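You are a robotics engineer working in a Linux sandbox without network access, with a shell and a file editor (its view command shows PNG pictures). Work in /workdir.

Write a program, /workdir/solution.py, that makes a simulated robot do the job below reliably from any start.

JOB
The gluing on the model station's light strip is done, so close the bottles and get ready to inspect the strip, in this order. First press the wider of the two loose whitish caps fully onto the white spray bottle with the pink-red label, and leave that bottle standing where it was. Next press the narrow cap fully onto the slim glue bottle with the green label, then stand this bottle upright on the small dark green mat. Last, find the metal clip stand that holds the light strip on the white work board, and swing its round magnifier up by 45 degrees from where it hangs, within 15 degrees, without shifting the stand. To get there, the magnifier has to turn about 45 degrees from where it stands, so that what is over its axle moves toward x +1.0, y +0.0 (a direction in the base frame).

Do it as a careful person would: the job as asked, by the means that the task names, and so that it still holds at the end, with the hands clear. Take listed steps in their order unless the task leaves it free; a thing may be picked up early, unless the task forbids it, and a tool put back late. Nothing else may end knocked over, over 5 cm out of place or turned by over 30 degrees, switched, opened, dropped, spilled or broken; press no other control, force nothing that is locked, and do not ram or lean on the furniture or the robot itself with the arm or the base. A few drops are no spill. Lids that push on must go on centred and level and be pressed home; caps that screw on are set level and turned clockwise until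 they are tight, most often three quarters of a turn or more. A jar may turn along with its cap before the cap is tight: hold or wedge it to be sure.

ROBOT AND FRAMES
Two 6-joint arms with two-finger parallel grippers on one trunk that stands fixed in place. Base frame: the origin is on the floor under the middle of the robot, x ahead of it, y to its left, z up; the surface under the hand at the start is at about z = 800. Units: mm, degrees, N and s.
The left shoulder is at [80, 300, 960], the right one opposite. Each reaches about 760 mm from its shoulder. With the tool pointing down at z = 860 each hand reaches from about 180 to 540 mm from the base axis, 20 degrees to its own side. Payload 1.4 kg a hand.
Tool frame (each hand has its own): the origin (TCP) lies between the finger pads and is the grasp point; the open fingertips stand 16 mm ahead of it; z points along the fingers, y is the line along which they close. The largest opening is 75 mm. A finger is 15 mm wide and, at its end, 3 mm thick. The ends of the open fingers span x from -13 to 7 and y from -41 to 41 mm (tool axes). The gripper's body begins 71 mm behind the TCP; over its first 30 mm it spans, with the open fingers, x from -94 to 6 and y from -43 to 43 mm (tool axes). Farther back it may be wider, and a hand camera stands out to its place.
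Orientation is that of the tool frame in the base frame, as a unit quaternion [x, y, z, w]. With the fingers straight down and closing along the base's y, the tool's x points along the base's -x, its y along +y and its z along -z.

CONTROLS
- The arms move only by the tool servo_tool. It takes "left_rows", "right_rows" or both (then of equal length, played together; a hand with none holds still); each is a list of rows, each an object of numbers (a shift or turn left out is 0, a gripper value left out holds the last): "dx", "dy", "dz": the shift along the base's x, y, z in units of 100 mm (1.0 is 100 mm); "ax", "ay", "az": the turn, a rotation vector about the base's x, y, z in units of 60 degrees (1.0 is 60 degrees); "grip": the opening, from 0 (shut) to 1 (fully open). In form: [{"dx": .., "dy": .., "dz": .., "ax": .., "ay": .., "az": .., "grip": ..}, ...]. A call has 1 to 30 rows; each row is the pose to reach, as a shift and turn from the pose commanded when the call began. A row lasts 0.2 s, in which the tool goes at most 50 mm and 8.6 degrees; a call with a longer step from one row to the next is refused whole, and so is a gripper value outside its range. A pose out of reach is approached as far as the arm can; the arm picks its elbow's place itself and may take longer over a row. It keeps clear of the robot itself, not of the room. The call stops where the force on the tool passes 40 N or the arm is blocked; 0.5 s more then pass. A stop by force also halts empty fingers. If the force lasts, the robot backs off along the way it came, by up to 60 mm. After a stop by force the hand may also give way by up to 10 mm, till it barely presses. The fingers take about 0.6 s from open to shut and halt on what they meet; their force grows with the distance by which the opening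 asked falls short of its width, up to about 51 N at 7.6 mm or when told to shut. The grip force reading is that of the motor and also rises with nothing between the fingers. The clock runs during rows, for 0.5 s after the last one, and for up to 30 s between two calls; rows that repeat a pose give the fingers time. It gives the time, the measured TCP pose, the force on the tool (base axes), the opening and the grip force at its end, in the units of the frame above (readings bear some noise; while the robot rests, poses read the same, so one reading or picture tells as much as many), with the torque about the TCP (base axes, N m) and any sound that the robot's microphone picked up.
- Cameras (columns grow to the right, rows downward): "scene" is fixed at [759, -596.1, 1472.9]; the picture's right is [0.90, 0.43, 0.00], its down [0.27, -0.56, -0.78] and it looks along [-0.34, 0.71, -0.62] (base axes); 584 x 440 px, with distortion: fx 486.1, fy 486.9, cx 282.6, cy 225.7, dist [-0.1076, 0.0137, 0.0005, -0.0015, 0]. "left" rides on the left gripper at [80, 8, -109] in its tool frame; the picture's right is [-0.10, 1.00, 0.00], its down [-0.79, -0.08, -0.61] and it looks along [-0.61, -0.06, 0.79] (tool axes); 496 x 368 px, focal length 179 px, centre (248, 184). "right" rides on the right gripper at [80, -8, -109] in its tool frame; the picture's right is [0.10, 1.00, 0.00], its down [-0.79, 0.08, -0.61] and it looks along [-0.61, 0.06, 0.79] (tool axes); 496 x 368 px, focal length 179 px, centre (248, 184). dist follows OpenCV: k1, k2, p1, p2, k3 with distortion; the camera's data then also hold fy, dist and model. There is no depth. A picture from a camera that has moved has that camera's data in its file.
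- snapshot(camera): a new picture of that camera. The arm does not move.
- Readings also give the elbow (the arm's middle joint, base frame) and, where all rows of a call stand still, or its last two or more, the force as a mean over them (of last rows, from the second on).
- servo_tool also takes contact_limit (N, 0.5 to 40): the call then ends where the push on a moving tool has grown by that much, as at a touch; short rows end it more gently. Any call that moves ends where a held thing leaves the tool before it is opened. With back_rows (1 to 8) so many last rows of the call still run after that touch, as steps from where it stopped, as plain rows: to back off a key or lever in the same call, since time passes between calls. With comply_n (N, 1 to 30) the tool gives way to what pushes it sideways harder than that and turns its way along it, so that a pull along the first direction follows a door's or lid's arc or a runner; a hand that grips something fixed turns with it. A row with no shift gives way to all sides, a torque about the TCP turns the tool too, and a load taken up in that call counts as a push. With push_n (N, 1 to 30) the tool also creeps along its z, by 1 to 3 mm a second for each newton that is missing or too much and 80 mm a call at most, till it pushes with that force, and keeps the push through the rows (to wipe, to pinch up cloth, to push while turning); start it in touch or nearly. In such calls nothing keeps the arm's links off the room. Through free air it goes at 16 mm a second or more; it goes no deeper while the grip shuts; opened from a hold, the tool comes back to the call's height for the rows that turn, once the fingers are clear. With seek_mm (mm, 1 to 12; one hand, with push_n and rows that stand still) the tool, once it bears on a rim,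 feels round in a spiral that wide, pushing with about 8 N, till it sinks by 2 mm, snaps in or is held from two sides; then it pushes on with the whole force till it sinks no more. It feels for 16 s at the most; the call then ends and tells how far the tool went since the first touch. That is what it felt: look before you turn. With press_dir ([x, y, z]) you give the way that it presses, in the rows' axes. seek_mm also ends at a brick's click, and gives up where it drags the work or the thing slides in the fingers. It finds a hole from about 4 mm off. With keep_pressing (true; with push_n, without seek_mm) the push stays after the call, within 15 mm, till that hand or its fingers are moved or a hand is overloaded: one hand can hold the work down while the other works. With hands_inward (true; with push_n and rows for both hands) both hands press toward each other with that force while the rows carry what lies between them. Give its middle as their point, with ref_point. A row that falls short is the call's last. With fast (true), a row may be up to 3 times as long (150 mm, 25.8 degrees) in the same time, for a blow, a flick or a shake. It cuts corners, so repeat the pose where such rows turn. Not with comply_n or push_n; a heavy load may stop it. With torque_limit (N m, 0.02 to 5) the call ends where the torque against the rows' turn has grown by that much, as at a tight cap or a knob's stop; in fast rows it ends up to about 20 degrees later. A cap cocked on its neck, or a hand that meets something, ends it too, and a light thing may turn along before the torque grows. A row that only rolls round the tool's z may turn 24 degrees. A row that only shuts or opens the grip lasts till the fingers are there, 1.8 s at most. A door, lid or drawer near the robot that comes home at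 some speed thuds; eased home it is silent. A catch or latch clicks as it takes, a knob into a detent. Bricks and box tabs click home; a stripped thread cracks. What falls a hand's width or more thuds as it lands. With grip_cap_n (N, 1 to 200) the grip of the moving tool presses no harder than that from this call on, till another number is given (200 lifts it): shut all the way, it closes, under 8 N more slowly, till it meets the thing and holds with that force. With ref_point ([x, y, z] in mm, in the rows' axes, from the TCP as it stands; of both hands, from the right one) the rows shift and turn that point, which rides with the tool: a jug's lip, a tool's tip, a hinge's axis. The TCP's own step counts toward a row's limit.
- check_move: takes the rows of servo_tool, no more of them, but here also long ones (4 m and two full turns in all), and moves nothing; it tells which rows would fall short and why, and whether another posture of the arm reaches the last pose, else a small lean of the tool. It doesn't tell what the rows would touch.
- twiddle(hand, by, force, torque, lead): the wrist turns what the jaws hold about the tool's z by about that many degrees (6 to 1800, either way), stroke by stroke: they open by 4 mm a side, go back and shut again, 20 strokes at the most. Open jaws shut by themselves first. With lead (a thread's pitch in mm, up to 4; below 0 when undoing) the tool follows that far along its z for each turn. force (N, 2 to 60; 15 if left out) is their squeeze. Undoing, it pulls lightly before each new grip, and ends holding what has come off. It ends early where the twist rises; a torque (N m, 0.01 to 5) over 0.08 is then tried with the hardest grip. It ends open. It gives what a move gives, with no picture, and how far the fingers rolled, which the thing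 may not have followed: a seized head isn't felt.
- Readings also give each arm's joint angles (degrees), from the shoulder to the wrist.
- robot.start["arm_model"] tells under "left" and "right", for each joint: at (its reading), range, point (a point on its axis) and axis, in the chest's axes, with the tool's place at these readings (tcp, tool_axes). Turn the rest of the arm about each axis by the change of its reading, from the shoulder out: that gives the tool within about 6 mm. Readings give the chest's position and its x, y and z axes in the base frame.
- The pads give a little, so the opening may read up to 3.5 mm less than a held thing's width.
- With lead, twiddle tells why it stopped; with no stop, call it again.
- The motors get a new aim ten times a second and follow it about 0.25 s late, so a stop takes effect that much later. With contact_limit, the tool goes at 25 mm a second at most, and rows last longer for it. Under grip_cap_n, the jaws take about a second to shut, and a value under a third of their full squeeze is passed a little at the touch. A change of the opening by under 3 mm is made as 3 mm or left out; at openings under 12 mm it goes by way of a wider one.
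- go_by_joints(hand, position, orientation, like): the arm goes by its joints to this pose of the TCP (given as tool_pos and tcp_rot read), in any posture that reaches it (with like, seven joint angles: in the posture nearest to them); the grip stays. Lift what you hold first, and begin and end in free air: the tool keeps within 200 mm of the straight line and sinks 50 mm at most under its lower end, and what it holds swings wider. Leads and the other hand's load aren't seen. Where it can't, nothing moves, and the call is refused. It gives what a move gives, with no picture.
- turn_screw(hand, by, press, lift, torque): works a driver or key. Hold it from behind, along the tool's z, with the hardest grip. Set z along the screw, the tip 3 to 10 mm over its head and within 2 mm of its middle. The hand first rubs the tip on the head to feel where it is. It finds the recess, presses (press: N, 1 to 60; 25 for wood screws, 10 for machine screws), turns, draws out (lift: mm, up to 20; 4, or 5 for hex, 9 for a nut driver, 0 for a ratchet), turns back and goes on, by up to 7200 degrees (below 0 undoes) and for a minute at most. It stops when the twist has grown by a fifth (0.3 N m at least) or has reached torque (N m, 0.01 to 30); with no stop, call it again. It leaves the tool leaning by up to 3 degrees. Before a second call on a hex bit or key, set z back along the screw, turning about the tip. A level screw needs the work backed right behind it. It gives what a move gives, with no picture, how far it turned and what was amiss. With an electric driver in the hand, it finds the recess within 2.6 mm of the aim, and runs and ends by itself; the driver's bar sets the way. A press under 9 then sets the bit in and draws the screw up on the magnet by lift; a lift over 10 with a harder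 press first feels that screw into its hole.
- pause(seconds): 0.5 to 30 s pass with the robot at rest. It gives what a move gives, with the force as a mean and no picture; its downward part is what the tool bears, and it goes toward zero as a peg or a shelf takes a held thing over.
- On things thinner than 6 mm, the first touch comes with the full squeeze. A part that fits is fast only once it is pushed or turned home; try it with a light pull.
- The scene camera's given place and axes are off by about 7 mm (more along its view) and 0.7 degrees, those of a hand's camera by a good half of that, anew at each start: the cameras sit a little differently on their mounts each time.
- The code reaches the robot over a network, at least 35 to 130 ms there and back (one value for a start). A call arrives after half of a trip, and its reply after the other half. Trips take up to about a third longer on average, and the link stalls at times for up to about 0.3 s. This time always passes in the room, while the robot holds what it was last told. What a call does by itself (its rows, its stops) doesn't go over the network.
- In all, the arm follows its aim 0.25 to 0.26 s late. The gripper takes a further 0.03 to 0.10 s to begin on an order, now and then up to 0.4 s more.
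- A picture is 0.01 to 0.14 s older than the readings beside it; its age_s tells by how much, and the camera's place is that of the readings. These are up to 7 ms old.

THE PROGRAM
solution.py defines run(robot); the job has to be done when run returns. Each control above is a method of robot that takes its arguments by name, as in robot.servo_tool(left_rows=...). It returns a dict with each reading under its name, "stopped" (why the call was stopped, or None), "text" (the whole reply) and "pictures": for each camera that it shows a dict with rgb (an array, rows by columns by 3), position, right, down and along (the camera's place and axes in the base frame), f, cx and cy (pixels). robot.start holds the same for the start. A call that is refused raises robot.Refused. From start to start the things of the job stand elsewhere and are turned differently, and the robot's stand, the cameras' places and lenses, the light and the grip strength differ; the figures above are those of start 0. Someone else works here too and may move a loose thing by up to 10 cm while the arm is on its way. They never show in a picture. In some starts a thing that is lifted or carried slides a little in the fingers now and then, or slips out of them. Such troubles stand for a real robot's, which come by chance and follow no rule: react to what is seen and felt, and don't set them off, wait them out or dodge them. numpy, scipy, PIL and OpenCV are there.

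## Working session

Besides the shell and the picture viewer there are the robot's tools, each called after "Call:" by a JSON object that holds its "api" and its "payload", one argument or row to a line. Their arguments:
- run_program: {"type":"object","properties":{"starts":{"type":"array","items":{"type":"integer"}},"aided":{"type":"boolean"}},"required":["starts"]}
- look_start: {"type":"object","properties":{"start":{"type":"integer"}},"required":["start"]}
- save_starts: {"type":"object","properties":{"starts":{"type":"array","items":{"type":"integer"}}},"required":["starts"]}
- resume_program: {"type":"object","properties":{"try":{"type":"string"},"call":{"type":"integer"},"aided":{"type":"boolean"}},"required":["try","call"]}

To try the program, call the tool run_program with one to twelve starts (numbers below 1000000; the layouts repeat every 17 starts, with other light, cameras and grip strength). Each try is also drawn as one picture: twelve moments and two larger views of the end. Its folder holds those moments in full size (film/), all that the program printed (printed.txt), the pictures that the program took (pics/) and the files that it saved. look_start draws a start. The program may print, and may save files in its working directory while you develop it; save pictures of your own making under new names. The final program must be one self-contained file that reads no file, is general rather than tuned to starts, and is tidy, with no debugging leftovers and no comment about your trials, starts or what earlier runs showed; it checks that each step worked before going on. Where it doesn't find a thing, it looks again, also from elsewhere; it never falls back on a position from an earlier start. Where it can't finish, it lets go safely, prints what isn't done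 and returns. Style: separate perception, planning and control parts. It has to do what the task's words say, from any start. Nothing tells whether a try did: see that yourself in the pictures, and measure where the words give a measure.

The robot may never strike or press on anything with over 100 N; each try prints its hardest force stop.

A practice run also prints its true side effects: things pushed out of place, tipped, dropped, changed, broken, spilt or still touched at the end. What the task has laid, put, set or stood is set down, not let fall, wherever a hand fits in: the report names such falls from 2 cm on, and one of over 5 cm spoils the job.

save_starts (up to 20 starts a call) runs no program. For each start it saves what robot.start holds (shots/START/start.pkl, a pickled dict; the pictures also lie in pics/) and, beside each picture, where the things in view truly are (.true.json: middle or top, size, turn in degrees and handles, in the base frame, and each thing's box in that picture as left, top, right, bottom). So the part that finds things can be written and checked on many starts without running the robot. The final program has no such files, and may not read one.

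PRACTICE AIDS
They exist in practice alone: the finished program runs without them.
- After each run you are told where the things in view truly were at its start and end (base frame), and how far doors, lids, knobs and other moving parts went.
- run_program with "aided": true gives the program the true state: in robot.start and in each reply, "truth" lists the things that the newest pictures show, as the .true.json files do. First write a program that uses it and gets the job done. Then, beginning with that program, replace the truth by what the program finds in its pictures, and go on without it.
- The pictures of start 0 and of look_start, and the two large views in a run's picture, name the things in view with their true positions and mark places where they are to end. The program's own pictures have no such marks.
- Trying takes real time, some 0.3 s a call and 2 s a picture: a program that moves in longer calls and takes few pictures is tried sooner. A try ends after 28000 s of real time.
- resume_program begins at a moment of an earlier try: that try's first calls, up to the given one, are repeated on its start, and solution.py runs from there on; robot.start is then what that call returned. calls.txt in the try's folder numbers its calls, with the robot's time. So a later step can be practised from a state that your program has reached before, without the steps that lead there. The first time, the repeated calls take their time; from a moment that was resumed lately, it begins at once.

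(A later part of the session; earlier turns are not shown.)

```bash
cd /workdir; wc -l src/*; cat tools/build.sh; cat src/00_head.py src/10_things.py src/20_view.py
```

```text
   74 src/00_head.py
  173 src/10_things.py
   98 src/20_view.py
  291 src/22_fit.py
   53 src/24_finger.py
   76 src/26_bench.py
  315 src/30_plan.py
  219 src/40_arm.py
  454 src/50_job.py
 1753 total
#!/bin/bash
cd /workdir
if [ "$1" = final ]; then cat src/*.py | grep -v '# DEV' > solution.py; else cat src/*.py tools/hooks.py $1 > solution.py; fi
python -c "import ast;ast.parse(open('/workdir/solution.py').read())" && wc -l solution.py
"""Cap the spray bottle and the glue bottle, stand the glue bottle on the green mat, and swing the magnifier up.

Lengths are in mm, angles in degrees and forces in N, in the base frame unless a name says otherwise.
"""
import copy
import re
from dataclasses import dataclass

import cv2
import numpy as np
from scipy.ndimage import maximum_filter
from scipy.spatial.transform import Rotation

# ======================================================================================================================
# Geometry
# ======================================================================================================================

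UP = np.array([0.0, 0.0, 1.0])


def turn(rotvec):
    """Rotation matrix of a rotation vector."""
    return Rotation.from_rotvec(np.asarray(rotvec, float), degrees=True).as_matrix()


def turn_of(matrix):
    """Rotation vector of a rotation matrix."""
    return Rotation.from_matrix(matrix).as_rotvec(degrees=True)


def length(vector):
    return float(np.linalg.norm(vector))


def unit(vector):
    return vector / np.maximum(np.linalg.norm(vector, axis=-1, keepdims=True), 1e-9)


def level(vector):
    """The horizontal part of a vector."""
    return np.asarray(vector, float) * [1.0, 1.0, 0.0]


def heading(yaw):
    return np.array([np.cos(np.radians(yaw)), np.sin(np.radians(yaw)), 0.0])


def yaw_of(vector):
    return float(np.degrees(np.arctan2(vector[1], vector[0])))


def angle_between(a, b):
    return float(np.degrees(np.arccos(np.clip(unit(a) @ unit(b), -1.0, 1.0))))


def turn_onto(a, b):
    """The shortest turn that takes direction a to direction b."""
    return turn(unit(np.cross(a, b)) * angle_between(a, b))


def tool_rotation(yaw, pitch):
    """Tool axes for jaws that close level, the fingers leaning from straight down toward the heading."""
    return turn([0, 0, yaw]) @ turn([0, -pitch, 0]) @ np.diag([-1.0, 1.0, -1.0])


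def lattice(*ticks):
    """All combinations of the ticks, one to a row."""
    return np.stack(np.meshgrid(*ticks, indexing="ij"), -1).reshape(-1, len(ticks))


def span(reach, pitch):
    """Ticks at this pitch, from at least -reach to at least reach."""
    count = np.ceil(reach / pitch)
    return np.arange(-count, count + 0.5) * pitch


# ======================================================================================================================
# The things of the job
# ======================================================================================================================

class Shape:
    """A body of revolution, given by its (radius, height) profile from the foot up."""

    def __init__(self, name, profile, scale=1.0):
        self.name = name
        self.profile = np.array(profile, float) * scale
        self.radius, self.height = self.profile.max(0)
        self.is_bottle = self.height > 50

    def topped_by(self, cap, seat):
        """This shape with a cap whose rim sits at that height."""
        return Shape(self.name, np.vstack([self.profile[self.profile[:, 1] < seat], cap.profile + [0, seat]]))

    def contains(self, offsets, axis):
        """Which of these offsets from the foot lie inside the body."""
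        height = offsets @ axis
        radius = np.sqrt(np.maximum((offsets ** 2).sum(-1) - height ** 2, 0))
        return radius < np.interp(height, self.profile[:, 1], self.profile[:, 0], left=-1, right=-1)

    def outline(self, foot, axis, eye, step):
        """Points on the silhouette as seen from eye, about step apart, and their outward normals."""
        to_eye = eye - foot
        rise = to_eye @ axis
        distance = max(length(to_eye - rise * axis), 1e-3)
        front = (to_eye - rise * axis) / distance
        corners = np.vstack([[0, 0], self.profile, [0, self.height]])
        sides = np.diff(corners, axis=0)
        normals = unit(sides[:, ::-1] * [1, -1])
        found = []  # rows of: radius, height, angle from the front, radial and axial part of the normal
        for start, side, normal in zip(corners, sides, normals):
            if normal[0] > 0.05:
                count = max(1, round(length(side) / step))
                r, z = (start + (np.arange(count)[:, None] + 0.5) / count * side).T
                cosine = (r + normal[1] / normal[0] * (z - rise)) / distance
                rows = np.c_[r, z, np.arccos(np.clip(cosine, -1, 1)), np.tile(normal, (count, 1))]
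                found.append(rows[np.abs(cosine) < 1])
        for (r, z), below, above in zip(self.profile, normals, normals[1:]):
            if below[0] * above[1] > below[1] * above[0]:
                count = max(3, int(np.pi * r / step))
                around = (np.arange(count) + 0.5) / count * np.pi
                sight = np.c_[r - distance * np.cos(around), np.full(count, z - rise)]
                a, b = sight @ below, sight @ above
                normal = unit(np.abs(b)[:, None] * below + np.abs(a)[:, None] * above)
                found.append(np.c_[np.full(count, r), np.full(count, z), around, normal][a * b < 0])
        rows = np.vstack(found)
        rows = np.vstack([rows, rows * [1, 1, -1, 1, 1]])
        outward = np.cos(rows[:, 2:3]) * front + np.sin(rows[:, 2:3]) * np.cross(axis, front)
        points = rows[:, :1] * outward + rows[:, 1:2] * axis
        normals = rows[:, 3:4] * outward + rows[:, 4:5] * axis
        along = np.linspace(-0.6, 0.6, 81)[:, None] * self.height
        probes = (points + 0.3 * normals)[:, None] + unit(points - to_eye)[:, None] * along
        free = ~self.contains(probes, axis).any(1)
        return foot + points[free], normals[free]


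@dataclass
class Body:
    """A shape at a place; if it was fitted to a picture, also how well, and how much of it was in view."""

    shape: Shape
    foot: np.ndarray
    axis: np.ndarray
    quality: float = 0.0
    seen: float = 0.0
    tilt_covariance: np.ndarray = None

    @property
    def name(self):
        return self.shape.name

    @property
    def middle(self):
        return self.point(self.shape.height / 2)

    @property
    def tilt(self):
        return angle_between(self.axis, UP)

    def point(self, height):
        return self.foot + height * self.axis

    def placed(self, position, rotation):
        """The same body, given in a frame's own axes, in the axes that hold that frame."""
        return Body(self.shape, position + rotation @ self.foot, rotation @ self.axis)

    def relative_to(self, position, rotation):
        return Body(self.shape, (self.foot - position) @ rotation, self.axis @ rotation)


@dataclass
class Closure:
    """A bottle and its push-on cap."""

    bottle: Shape
    cap: Shape
    seat: float  # height of the cap's rim on the closed bottle
    grip_height: float  # of the tool's point over the cap's rim
    grip_width: float  # the opening of jaws that hold the cap
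    first_push: float  # the hardest push at the first attempt; a slim bottle may shoot out from under a harder one
    give: float  # how far past the seat the hand may sink while it pushes
    ledges: tuple = ()  # heights of flat tops on which a cap that is off centre comes to rest


SPRAY = Closure(
    Shape("spray bottle", [(17.5, 0), (18.1, 1.2), (18.1, 70.5), (17.3, 75.7), (15.2, 78.8), (14.3, 79), (14.1, 95.6),
                           (13.2, 97.4), (8.6, 97.9), (8.5, 103.8), (2.1, 104), (2.1, 109), (6.25, 109.5),
                           (6.25, 119.8), (5, 121)], 1.012),
    Shape("wide cap", [(11.1, 0), (11.1, 2.5), (10.8, 3.5), (10, 25), (9.4, 27), (8, 28)], 0.972),
    seat=98.0, grip_height=25.0, grip_width=19.5, first_push=30.0, give=14.0, ledges=(104.3, 122.0))
GLUE = Closure(
    Shape("glue bottle", [(11, 0), (13.1, 2.2), (13.1, 56.5), (12.3, 61.9), (10, 66), (8.45, 68.1), (8.4, 74.8),
                          (7.3, 76.8), (4.2, 77.6), (3.6, 81), (1, 95)]),
    Shape("narrow cap", [(6.1, 0), (6.1, 1.6), (4.3, 8.5), (3.55, 14), (3.55, 20.3), (4.9, 20.8), (4.9, 22.5)], 0.98),
    seat=77.0, grip_height=24.0, grip_width=9.5, first_push=18.0, give=6.0)

BENCH_HEIGHT = 800.0
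BENCH_MIDDLE, BENCH_REACH = np.array([450.0, 0.0, BENCH_HEIGHT]), (220.0, 420.0)  # the part that the hands can work on
MAT_SIZE, MAT_THICKNESS = (230.0, 114.0), 4.0
WORK_BOARD = ((0.0, 35.0), (150.0, 200.0))  # beyond the mat's far edge: from what distance on things stand how high

RING_RADIUS, RING_THICKNESS, LENS_RADIUS = 30.0, 8.0, 28.4
RING_HEIGHT = BENCH_HEIGHT + 56.0
RING_ARM = np.array([-69.0, 3.0, -25.0])  # from the hinge to the middle of the hanging ring
STAND_FOOT = np.array([12.0, 4.0, -52.0])  # from the hinge to the middle of the stand's foot
RING_NORMAL = unit(np.array([-0.63, 0.53, 0.57]))
HINGE_AXIS = unit(np.array([0.04, 1.0, 0.0]))  # what is over the axle moves toward +x
RING_YAW = yaw_of(-RING_NORMAL)
SWING = 45.0
SWING_SLACK = 3.0  # the magnifier stays this many degrees behind the hand
BEAR_DOWN = 2.0  # the hand aims this much too low, which keeps the light stand on its feet
SIDE_LEAD = 0.1  # for each degree it leads by this much along the axle, which keeps the stand from turning
PIVOT_SHIFT = np.array([0.0, 0.0, 8.0])  # it turns about a point this far from the hinge, so as not to push the stand

PRESS_LIMIT = 30.0
CARRY_GRIP_HEIGHT = 48.0


@dataclass
class Mat:
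    middle: np.ndarray
    along: np.ndarray
    across: np.ndarray  # away from the robot

    def margin(self, points):
        """How far points lie inside the mat's edges."""
        return (np.divide(MAT_SIZE, 2) - np.abs((points - self.middle) @ np.c_[self.along, self.across])).min(-1)


@dataclass
class Magnifier:
    hinge: np.ndarray
    angle: float = 0.0  # swung up from where it hung

    @property
    def swung(self):
        return turn(HINGE_AXIS * self.angle)

    @property
    def middle(self):
        return self.hinge + self.swung @ RING_ARM

    @property
    def normal(self):
        return self.swung @ RING_NORMAL

    def moved_to(self, middle):
        return Magnifier(self.hinge + middle - self.middle, self.angle)


# ======================================================================================================================
# Perception
# ======================================================================================================================

def edge_slope(image):
    """The image's gradient, squashed so that a strong edge counts little more than a clear one."""
    soft = cv2.GaussianBlur(image, (0, 0), 0.9)
    slope = np.dstack([cv2.Sobel(soft, cv2.CV_32F, 1, 0), cv2.Sobel(soft, cv2.CV_32F, 0, 1)]) / 8
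    return slope / np.sqrt((slope ** 2).sum(-1, keepdims=True) + 6.0 ** 2)


def sample(image, pixels):
    """Interpolated values on a two-dimensional array of pixels."""
    pixels = np.clip(pixels, -9, 9999).astype(np.float32)
    return cv2.remap(image, pixels[..., 0], pixels[..., 1], cv2.INTER_CUBIC, borderMode=cv2.BORDER_REPLICATE)


def circle(radius, normal, count):
    first = unit(np.cross(normal, [0.0, 0.0, 1.0] if abs(normal[2]) < 0.9 else [1.0, 0.0, 0.0]))
    around = np.linspace(0, 2 * np.pi, count, endpoint=False)[:, None]
    return radius * (np.cos(around) * first + np.sin(around) * np.cross(normal, first))


class View:
    """One picture with the camera that took it, and a mask of the pixels that something known covers."""

    def __init__(self, picture):
        self.position = np.array(picture["position"], float)
        axes = np.array([picture["right"], picture["down"], picture["along"]], float)
        self.rotation = Rotation.from_matrix(axes.T).as_matrix()
        self.focal = np.array([picture["f"], picture.get("fy", picture["f"])], float)
        self.centre = np.array([picture["cx"], picture["cy"]], float) - 0.5
        self.dist = np.array(picture["dist"], float) if "dist" in picture else None
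        colour = np.array(picture["rgb"][..., :3], np.float32)
        self.size = np.array(colour.shape[1::-1])
        self.hidden = np.zeros(colour.shape[:2], np.uint8)
        self.colour = colour * (130.0 / max(float(np.percentile(colour[..., 1], 85)), 30.0))
        self.pale = cv2.GaussianBlur(self.colour[..., 2] - 0.35 * self.colour[..., 0], (0, 0), 0.6)
        self.slope = edge_slope(self.pale)

    def copy(self):
        view = copy.copy(self)
        view.hidden = self.hidden.copy()
        return view

    def project(self, points):
        local = (points - self.position) @ self.rotation
        xy = local[..., :2] / np.maximum(local[..., 2:], 1e-3)
        if self.dist is not None:
            k1, k2, p1, p2, k3 = self.dist
            x, y = xy[..., :1], xy[..., 1:]
            rr = np.minimum(x * x + y * y, 1.5)
            skew = np.concatenate([2 * p1 * x * y + p2 * (rr + 2 * x * x), p1 * (rr + 2 * y * y) + 2 * p2 * x * y], -1)
            xy = xy * (1 + rr * (k1 + rr * (k2 + rr * k3))) + skew
        return xy * self.focal + self.centre

    def depth(self, points):
        return (points - self.position) @ self.rotation[:, 2]

    def scale_at(self, point):
        """Millimetres that one pixel covers at a point."""
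        return max(float(self.depth(point)), 10.0) / self.focal[0]

    def flatten(self, normals):
        """The directions in the picture of an outline's normals."""
        return unit((normals @ self.rotation)[:, :2])

    def lookup(self, image, pixels):
        """Nearest-pixel values, and which of the pixels are in plain view."""
        index = np.rint(np.clip(pixels, -1, self.size)).astype(int)
        inside = np.all((index >= 3) & (index < self.size - 3), -1)
        x, y = np.minimum(index[..., 0], self.size[0] - 1), np.minimum(index[..., 1], self.size[1] - 1)
        return image[y, x], inside & (self.hidden[y, x] == 0)

    def sees(self, pixels):
        return self.lookup(self.hidden, pixels)[1]

    def share_seen(self, body):
        return float(self.sees(self.project(body.point(np.linspace(0, body.shape.height, 7)[:, None]))).mean())

    def cover(self, corners, convex=True):
        """Mask a polygon, or the hull of some points, with a rim of one pixel."""
        if self.depth(corners).min() > 5:
            pixels = np.rint(np.clip(self.project(corners), -2000, 2000) * 16).astype(np.int32)
            pixels = cv2.convexHull(pixels) if convex else pixels
            cv2.fillPoly(self.hidden, [pixels], 1, shift=4)
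            cv2.polylines(self.hidden, [pixels], True, 1, 2, shift=4)

    def cover_body(self, body, margin=0.5):
        rings = [body.point(height) + circle(radius + margin, body.axis, 16) for radius, height in body.shape.profile]
        for lower, upper in zip(rings, rings[1:]):
            self.cover(np.vstack([lower, upper]))

    def cover_spheres(self, spheres):
        for sphere in spheres:
            self.cover(sphere[:3] + circle(sphere[3], unit(sphere[:3] - self.position), 12))
```

```bash
cd /workdir; cat src/22_fit.py src/24_finger.py
```

```text
def find_edges(view, image, pixels, normals, reach):
    """Along each normal, the offset to the steepest fall of the image near the pixel, and that fall."""
    steps = np.arange(-reach - 1, reach + 1.01, 0.25)
    lines = pixels[:, None] + steps[:, None] * normals[:, None]
    sideways = (normals @ [[0, 1], [-1, 0]])[:, None]
    profile = sum(sample(image, lines + k * sideways) for k in (-0.7, 0, 0.7)) / 3
    fall = profile[:, :-4] - profile[:, 4:]
    left, middle, right, steps = fall[:, :-2], fall[:, 1:-1], fall[:, 2:], steps[3:-3]
    merit = np.where((middle >= left) & (middle > right), middle * np.exp(-0.5 * (steps / reach) ** 2), -1)
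    best = (np.arange(len(pixels)), merit.argmax(1))
    offset = steps[best[1]] + 0.125 * (left - right)[best] / np.minimum((left - 2 * middle + right)[best], -1e-6)
    found = (merit[best] > 0) & view.sees(pixels)
    return np.where(found, offset, 0), np.where(found, middle[best], 0)


def shift_jacobian(view, points, normals):
    """Pixels moved along the normals for each millimetre that the points shift."""
    moved = view.project(points[:, None] + 1e-3 * np.eye(3)) - view.project(points)[:, None]
    return (moved * normals[:, None]).sum(-1) / 1e-3


def robust_step(jacobian, offsets, strengths, reach, prior_sd, prior_step):
    """One outlier-proof least-squares step: the step, each edge's weight, and the covariance."""
    prior = (0.5 / np.asarray(prior_sd)) ** 2
    step = np.zeros(jacobian.shape[1])
    for width in (reach, reach / 2, reach / 3, reach / 3, reach / 3):
        misfit = (offsets - jacobian @ step) / max(0.6, width)
        weights = np.clip((strengths - 2.5) / 6, 0, 1) / (1 + misfit ** 2) ** 2
        information = jacobian.T @ (jacobian * weights[:, None]) + np.diag(prior)
        step = np.linalg.solve(information, jacobian.T @ (weights * offsets) + prior * prior_step)
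    return step, weights, 0.25 * np.linalg.inv(information)


def best_shift(view, slope, points, normals, shifts):
    """The shift of an outline that lays it best on falling edges, and its score."""
    scores = []
    for batch in np.array_split(shifts, 1 + len(shifts) // 2000):
        values, visible = view.lookup(slope, view.project(points + batch[:, None]))
        scores.append(-((values * normals).sum(-1) * visible).sum(1) / np.maximum(visible.sum(1), 0.6 * len(points)))
    scores = np.concatenate(scores)
    return shifts[scores.argmax()], float(scores.max())


def search_grid(view, centre, reach):
    """Shifts up to reach: a pixel and a half apart across the line of sight, four percent apart along it."""
    sight = centre - view.position
    across = unit(np.cross(sight, view.rotation[:, 1]))
    ticks = span(reach, 1.5 * view.scale_at(centre))
    axes = [across, unit(np.cross(across, sight)), unit(sight)]
    return lattice(ticks, ticks, span(reach, 0.04 * length(sight))) @ axes


def coarse_outline(view, body):
    step = max(1.5 * view.scale_at(body.middle), body.shape.height / 20)
    points, normals = body.shape.outline(body.foot, body.axis, view.position, step)
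    return points, view.flatten(normals)


def fit_body(view, guess, search=0.0, tilt_sd=2.0, shift_sd=(30.0, 30.0, 30.0)):
    """Fit a pale body's outline to a picture, starting within search mm of it."""
    shape, middle, axis, swell = guess.shape, guess.middle, guess.axis, 0.0
    for reach in (search, search / 4) if search else ():
        outline = coarse_outline(view, Body(shape, middle - axis * shape.height / 2, axis))
        middle = middle + best_shift(view, view.slope, *outline, search_grid(view, middle, reach))[0]
    for reach in (4, 3, 3, 2, 2, 1.5, 1.5):
        step = max(1.5 * view.scale_at(middle), shape.height / 150)
        points, normals = shape.outline(middle - axis * shape.height / 2, axis, view.position, step)
        normals = view.flatten(normals)
        pixels = view.project(points) + swell * normals
        offsets, strengths = find_edges(view, view.pale, pixels, normals, reach)
        shifting = shift_jacobian(view, points, normals)
        jacobian = np.c_[shifting, np.radians(np.cross(points - middle, shifting)), np.ones(len(points))]
        prior_sd = np.r_[shift_sd, tilt_sd * np.ones(3), 0.15]
        back = np.r_[guess.middle - middle, np.degrees(np.cross(axis, guess.axis)), -swell]
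        change, weights, covariance = robust_step(jacobian, offsets, strengths, reach, prior_sd, back)
        middle, axis, swell = middle + change[:3], turn(change[3:6]) @ axis, swell + change[6]
    visible = view.sees(pixels)
    quality = weights.sum() / max(visible.sum(), 0.4 * len(pixels))
    found = Body(shape, middle - axis * shape.height / 2, axis, quality, visible.mean(), covariance[3:5, 3:5])
    found.uv, found.w = pixels, weights  # DEV
    return found


def line_field(view):
    """At each pixel, the doubled direction across lines and edges of either sign, scaled by how distinct they are."""
    tones = cv2.GaussianBlur(np.log(view.colour + 20), (0, 0), 0.6)
    gx, gy = cv2.Sobel(tones, cv2.CV_32F, 1, 0) / 8, cv2.Sobel(tones, cv2.CV_32F, 0, 1) / 8
    tensor = np.dstack([(gx * gx - gy * gy).mean(-1), (2 * gx * gy).mean(-1), (gx * gx + gy * gy).mean(-1)])
    tensor = cv2.GaussianBlur(tensor, (0, 0), 1.0)
    return tensor[..., :2] / (tensor[..., 2:] + 0.03 ** 2)


def doubled(directions):
    """Directions in the picture at twice their angle, so that opposite ones become the same."""
    x, y = np.moveaxis(directions, -1, 0)
    return np.stack([x * x - y * y, 2 * x * y], -1)


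def fit_in_clutter(view, known, search):
    """Fit a standing bottle by edges of either sign, for when it is not paler than all that lies behind it."""
    field, best, half = line_field(view), known, known.shape.height / 2
    for leans, reach, fineness in (([0.0], search, 2), (span(3, 1.0), 3.0, 3)):
        shifts, fits = search_grid(view, best.middle, fineness * reach) / fineness, []
        for lean in leans:
            axis = turn(lean * unit(level(known.middle - view.position))) @ UP
            body = Body(known.shape, best.middle - half * axis, axis)
            points, normals = coarse_outline(view, body)
            weights = 1 + 3 * np.abs(normals[:, 1:])  # its ends and shoulders tell its distance
            shift, score = best_shift(view, field, points, -doubled(normals) * weights / weights.mean(), shifts)
            fits.append(Body(known.shape, body.middle + shift - half * UP, UP, score, view.share_seen(body)))
        best = max(fits, key=lambda fit: fit.quality)
    return best


def picture_ends(view, body, direction):
    """How far a body's outline reaches in the picture against and along a direction, in pixels."""
    reach = view.project(body.shape.outline(body.foot, body.axis, view.position, 0.5)[0]) @ direction
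    return np.array([reach.min(), reach.max()])


def track_held(view, held):
    """Where a cap sits between the jaws, by a view in tool axes; it can only move in the pads' plane."""
    fits = (fit_body(view, held, search, tilt_sd=(0.5, 8.0, 0.5), shift_sd=(4.0, 0.3, 4.0)) for search in (0.0, 10.0))
    found = next((fit for fit in fits if fit.quality > 0.58), None)
    if found is None:
        return held
    upward = unit(view.project(held.middle) - view.project(held.foot))
    moves = picture_ends(view, found, upward) - picture_ends(view, held, upward)
    # A slide shows at both ends of the cap. One end alone seems to move when something pale lies behind it.
    if max(moves.min(), -moves.max()) > 1.3 and abs(view.depth(found.middle) - view.depth(held.middle)) < 5.5:
        return found
    if not held.quality:  # the first look, which has the bare bench behind the cap
        shift = found.middle - held.middle if found.quality > 0.7 else 0.0
        return Body(held.shape, held.foot + shift, held.axis, found.quality)
    return held


def scan_bench(view, shape, middle, reach, tile=50.0):
    """The best match of a standing shape in each tile of the bench around a point, best first."""
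    matches = []
    for offset in lattice(span(reach[0] - tile / 2, tile), span(reach[1] - tile / 2, tile), [0.0]):
        body = Body(shape, level(middle) + offset + BENCH_HEIGHT * UP, UP)
        if view.depth(body.middle) > 60 and np.all(np.abs(view.project(body.middle) - view.centre) < 0.6 * view.size):
            ticks = span(tile / 2, max(1.1 * view.scale_at(body.middle), 1.3))
            shift, score = best_shift(view, view.slope, *coarse_outline(view, body), lattice(ticks, ticks, [0.0]))
            matches.append(Body(shape, body.foot + shift, UP, score))
    return sorted(matches, key=lambda match: -match.quality)


def match_near(view, scan, foot):
    """The best match of a scan that may be the thing on this foot, given how little a picture tells of distance."""
    return next((match for match in scan if length(match.foot - foot) < 80
                 and length(view.project(match.foot) - view.project(foot)) < 16), None)


def locate(views, shape):
    """The place of a standing shape on which these pictures agree best, or None; and its match in each."""
    scans = [scan_bench(view, shape, BENCH_MIDDLE, BENCH_REACH) for view in views]
    best, best_support = None, 0.025
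    for candidate in [match for scan in scans for match in scan[:4]]:
        near = [match_near(view, scan, candidate.foot) for view, scan in zip(views, scans)]
        support = sum(view.share_seen(match) * max(match.quality - 0.45, -0.15) / view.scale_at(match.middle)
                      for view, match in zip(views, near) if match)
        if support > best_support:
            best, best_support = near, support
    if best is None:
        return None, []
    matches = [match if match and match.quality > 0.4 else None for match in best]
    weights = [(match.quality - 0.4) / view.scale_at(match.middle) ** 3
               for view, match in zip(views, matches) if match]
    foot = np.average([match.foot for match in matches if match], 0, weights)
    return Body(shape, foot, UP, best_support), matches


def refind(view, known, reach):
    """A body that stands within reach of its known place, measured anew; or None."""
    for match in scan_bench(view, known.shape, known.foot, (reach, reach))[:3]:
        if match.quality > 0.3:
            body = fit_body(view, match, search=12.0, tilt_sd=4.0 if known.shape.is_bottle else 1.0)
            least = 0.45
            if known.shape.is_bottle and 0.3 < body.quality <= least:
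                body, least = fit_in_clutter(view, body, 12.0), 0.55
            if body.quality > least and body.seen > 0.4 and abs(body.foot[2] - BENCH_HEIGHT) < 35:
                return body
    return None


def find_any_bottle(view, shapes):
    """The bottle that a picture shows best, measured in full; or None."""
    matches = [match for shape in shapes if shape.is_bottle
               for match in scan_bench(view, shape, BENCH_MIDDLE, BENCH_REACH)[:1]]
    bottles = [fit_body(view, match, search=25.0, tilt_sd=4.0) for match in matches]
    bottles = [bottle for bottle in bottles if bottle.quality > 0.55 and bottle.seen > 0.9 and bottle.tilt < 10
               and abs(bottle.foot[2] - BENCH_HEIGHT) < 35]
    return min(bottles, key=lambda bottle: np.trace(bottle.tilt_covariance), default=None)


def mat_evidence(view, points):
    """For a grid of points: whether the picture is dark green there (1 or -1), and how it brightens along x and y."""
    pixels = view.project(points)
    red, green, blue = np.moveaxis(cv2.medianBlur(sample(view.colour, pixels), 5), -1, 0)
    dark_green = np.where((green > 1.05 * red) & (green > 1.02 * blue) & (green < 75), 1.0, -1.0)
    slope = edge_slope(100 * np.log(np.clip(green, 0, 90) + 10))
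    return (np.dstack([dark_green, slope[..., ::-1]]) * view.sees(pixels)[..., None]).astype(np.float32)


def find_mat(view, least_score, cell=4.0):
    """The small dark green mat, or None. It is darker than what lies before and beside it."""
    xs, ys = span(BENCH_REACH[0] + 120, cell), span(BENCH_REACH[1] + 80, cell)
    points = (BENCH_MIDDLE + lattice(xs, ys, [MAT_THICKNESS])).reshape(len(xs), len(ys), 3)
    evidence = mat_evidence(view, points)
    ticks = span(length(MAT_SIZE) / 2 + cell, cell)
    offsets = lattice(ticks, ticks, [0.0]).reshape(len(ticks), len(ticks), 3)
    best, best_score = None, least_score
    for yaw in range(-90, 90, 3):
        mat = Mat(np.zeros(3), heading(yaw + 90), heading(yaw))
        inside = np.clip(mat.margin(offsets) / cell + 0.5, 0, 1)
        outward = -np.dstack(np.gradient(inside)) * (offsets @ mat.across < MAT_SIZE[1] / 2 - 2 * cell)[..., None]
        kernel = np.dstack([inside / inside.sum(), outward / np.linalg.norm(outward, axis=-1).sum()])
        scores = sum(cv2.filter2D(evidence[..., k], -1, kernel[..., k], borderType=0) for k in range(3))
        if scores.max() > best_score:
            best_score = scores.max()
            best = Mat(points[scores > best_score - 0.02].mean(0), mat.along, mat.across)
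            best.score = best_score  # DEV
    return best


def ring_scores(view, field, middles, normal, count=48):
    """For each middle, how well lines in the picture follow the rim of the magnifier's lens."""
    rim = circle(LENS_RADIUS, normal, count) + 0.4 * RING_THICKNESS * normal
    scores = []
    for batch in np.array_split(middles, 1 + len(middles) // 5000):
        pixels = view.project(batch[:, None] + rim)
        across = -doubled(unit(np.roll(pixels, 1, 1) - np.roll(pixels, -1, 1)))
        visible = view.sees(pixels)
        agreement = (sample(field, pixels) * across).sum(-1) * visible
        scores.append(agreement.sum(1) / np.maximum(visible.sum(1), 0.8 * count))
    return np.concatenate(scores)


def fit_ring(view, guess, search):
    """The magnifier near a guess, at the same angle, and its score."""
    field = line_field(view)
    middles = guess.middle + search_grid(view, guess.middle, search)
    middle = middles[ring_scores(view, field, middles, guess.normal).argmax()]
    middles = middle + search_grid(view, middle, 20 * view.scale_at(middle)) / 4
    scores = ring_scores(view, field, middles, guess.normal, 96)
    weights = np.maximum(scores - 0.9 * scores.max(), 0) + 1e-9
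    return Magnifier(guess.hinge + weights @ middles / weights.sum() - guess.middle, guess.angle), float(scores.max())


def find_magnifier(views, around, reach=(150.0, 180.0), cell=3.0):
    """The place of the hanging magnifier near a point on which these pictures agree best, and its score."""
    ticks = span(reach[0], cell), span(reach[1], cell), RING_HEIGHT + span(20, 5.0)
    middles, total = level(around) + lattice(*ticks), 0.0
    for view in views:
        scores = ring_scores(view, line_field(view), middles, RING_NORMAL, 32) * (view.depth(middles) > 120)
        total = total + maximum_filter(scores.reshape([len(tick) for tick in ticks]), (3, 3, 1))
    guess = Magnifier(middles[total.argmax()] - RING_ARM)
    fits = [fit_ring(view, guess, 8.0) for view in views]
    return Magnifier(np.mean([ring.hinge for ring, _ in fits], 0)), float(np.mean([score for _, score in fits]))


def measure_swing(view, hinge):
    """The magnifier at the angle about a known hinge that matches a picture best, and its score."""
    field, matches = line_field(view), []
    for angle in np.arange(-6.0, 80.0, 2.0):
        ring = Magnifier(hinge, angle)
        outward = unit(ring.middle - hinge)
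        axes = [outward, HINGE_AXIS, np.cross(HINGE_AXIS, outward)]
        middles = ring.middle + lattice(span(7.5, 1.5), span(7.5, 1.5), [-1.2, 0, 1.2]) @ axes
        matches.append((ring, float(ring_scores(view, field, middles, ring.normal).max())))
    return max(matches, key=lambda match: match[1])


def measure_stand_shift(before, after, ring):
    """How far the stand's dark foot has slid between two views from one place, the first of which shows this ring."""
    before = before.copy()
    before.cover(ring.middle + circle(RING_RADIUS + 4, ring.normal, 16))
    points = ring.hinge + STAND_FOOT + lattice(span(32, 2.0), span(36, 2.0), [0.0])
    points = points[before.sees(before.project(points))]

    def pattern(view, shifts):
        tones = sample(np.log(view.colour.mean(-1) + 20), view.project(points + shifts[:, None]))
        return unit(tones - tones.mean(1, keepdims=True))

    shifts = lattice(span(36, 1.0), span(36, 1.0), [0.0])
    scores = pattern(after, shifts) @ pattern(before, np.zeros((1, 3)))[0]
    return shifts[scores.argmax()], float(scores.max())


# A finger's two edges as its own camera sees them, in tool axes; y counts outward from the pad.
FINGER_FRONT = np.array([(6.7, 2.3, 15), (6.7, 3.9, 9), (6.5, 6.5, -2.5), (6.4, 7.8, -9), (6.6, 9.5, -15.3),
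                         (6.5, 13.7, -24.7), (6.2, 17.5, -32.8), (6.3, 23.5, -47.8), (6.3, 27, -62)])
FINGER_BACK = np.array([(2.7, 0, 16.1), (-5.5, 0, 15), (-11.6, 0.1, 9.2), (-20, 0.4, 0.7), (-27.8, 0.9, -8.1),
                        (-32, 0.9, -14.7), (-60, 1, -62)])


def finger_edge(edge, side, opening):
    return (edge + [0, opening / 2, 0]) * [1, side, 1]


def finger_outline(eye, opening):
    """Points along the ends of both fingers' edges and their outward normals, in tool axes."""
    points, normals = [], []
    for side in (-1, 1):
        for edge, outward in ((FINGER_FRONT[:-2], side), (FINGER_BACK[:-1], -side)):
            corners = finger_edge(edge, side, opening)
            for a, b in zip(corners, corners[1:]):
                normal = unit(np.cross(b - a, a - eye))
                count = int(length(np.cross(b - a, unit(a - eye))))
                points += [a + (b - a) * (k + 0.5) / count for k in range(count)]
                normals += [normal * np.sign(normal[1] * outward)] * count
    return np.array(points), np.array(normals)


def camera_mount_error(view, tcp, rotation, opening):
    """How far a hand's camera sits from its stated place (tool axes), by the open fingers; and the fit's quality."""
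    dark = cv2.GaussianBlur(0.5 * view.colour[..., 2] - view.colour[..., 0], (0, 0), 0.6)
    points, normals = finger_outline((view.position - tcp) @ rotation, opening)
    points, normals = tcp + points @ rotation.T, view.flatten(normals @ rotation.T)
    shift = best_shift(view, edge_slope(dark), points, normals, search_grid(view, tcp, 18.0))[0]
    swell, roll = 0.0, 0.0
    sight = unit(tcp - view.position)
    for reach in (4, 3, 2, 2, 1.5, 1.5):
        moved = tcp + shift + (points - tcp) @ turn(roll * sight).T
        offsets, strengths = find_edges(view, dark, view.project(moved) + swell * normals, normals, reach)
        shifting = shift_jacobian(view, moved, normals)
        jacobian = np.c_[shifting, np.radians(np.cross(moved - tcp - shift, shifting)) @ sight, np.ones(len(points))]
        back = -np.r_[shift, roll, swell]
        change, weights, _ = robust_step(jacobian, offsets, strengths, reach, [10, 10, 10, 0.4, 0.2], back)
        shift, roll, swell = shift + change[:3], roll + change[3], swell + change[4]
    return -shift @ rotation, weights.mean()


def cover_gripper(view, tcp, rotation, opening):
    """Mask what a gripper's fingers and body hide from its own camera."""
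    for side in (-1, 1):
        finger = np.vstack([finger_edge(FINGER_FRONT, side, opening), finger_edge(FINGER_BACK, side, opening)[::-1]])
        view.cover(tcp + finger @ rotation.T, convex=False)
    for half_width, near, far in ((27 + opening / 2, -54, -74), (50, -60, -140)):
        view.cover(tcp + lattice([7], [-half_width, half_width], [near, far]) @ rotation.T)
```

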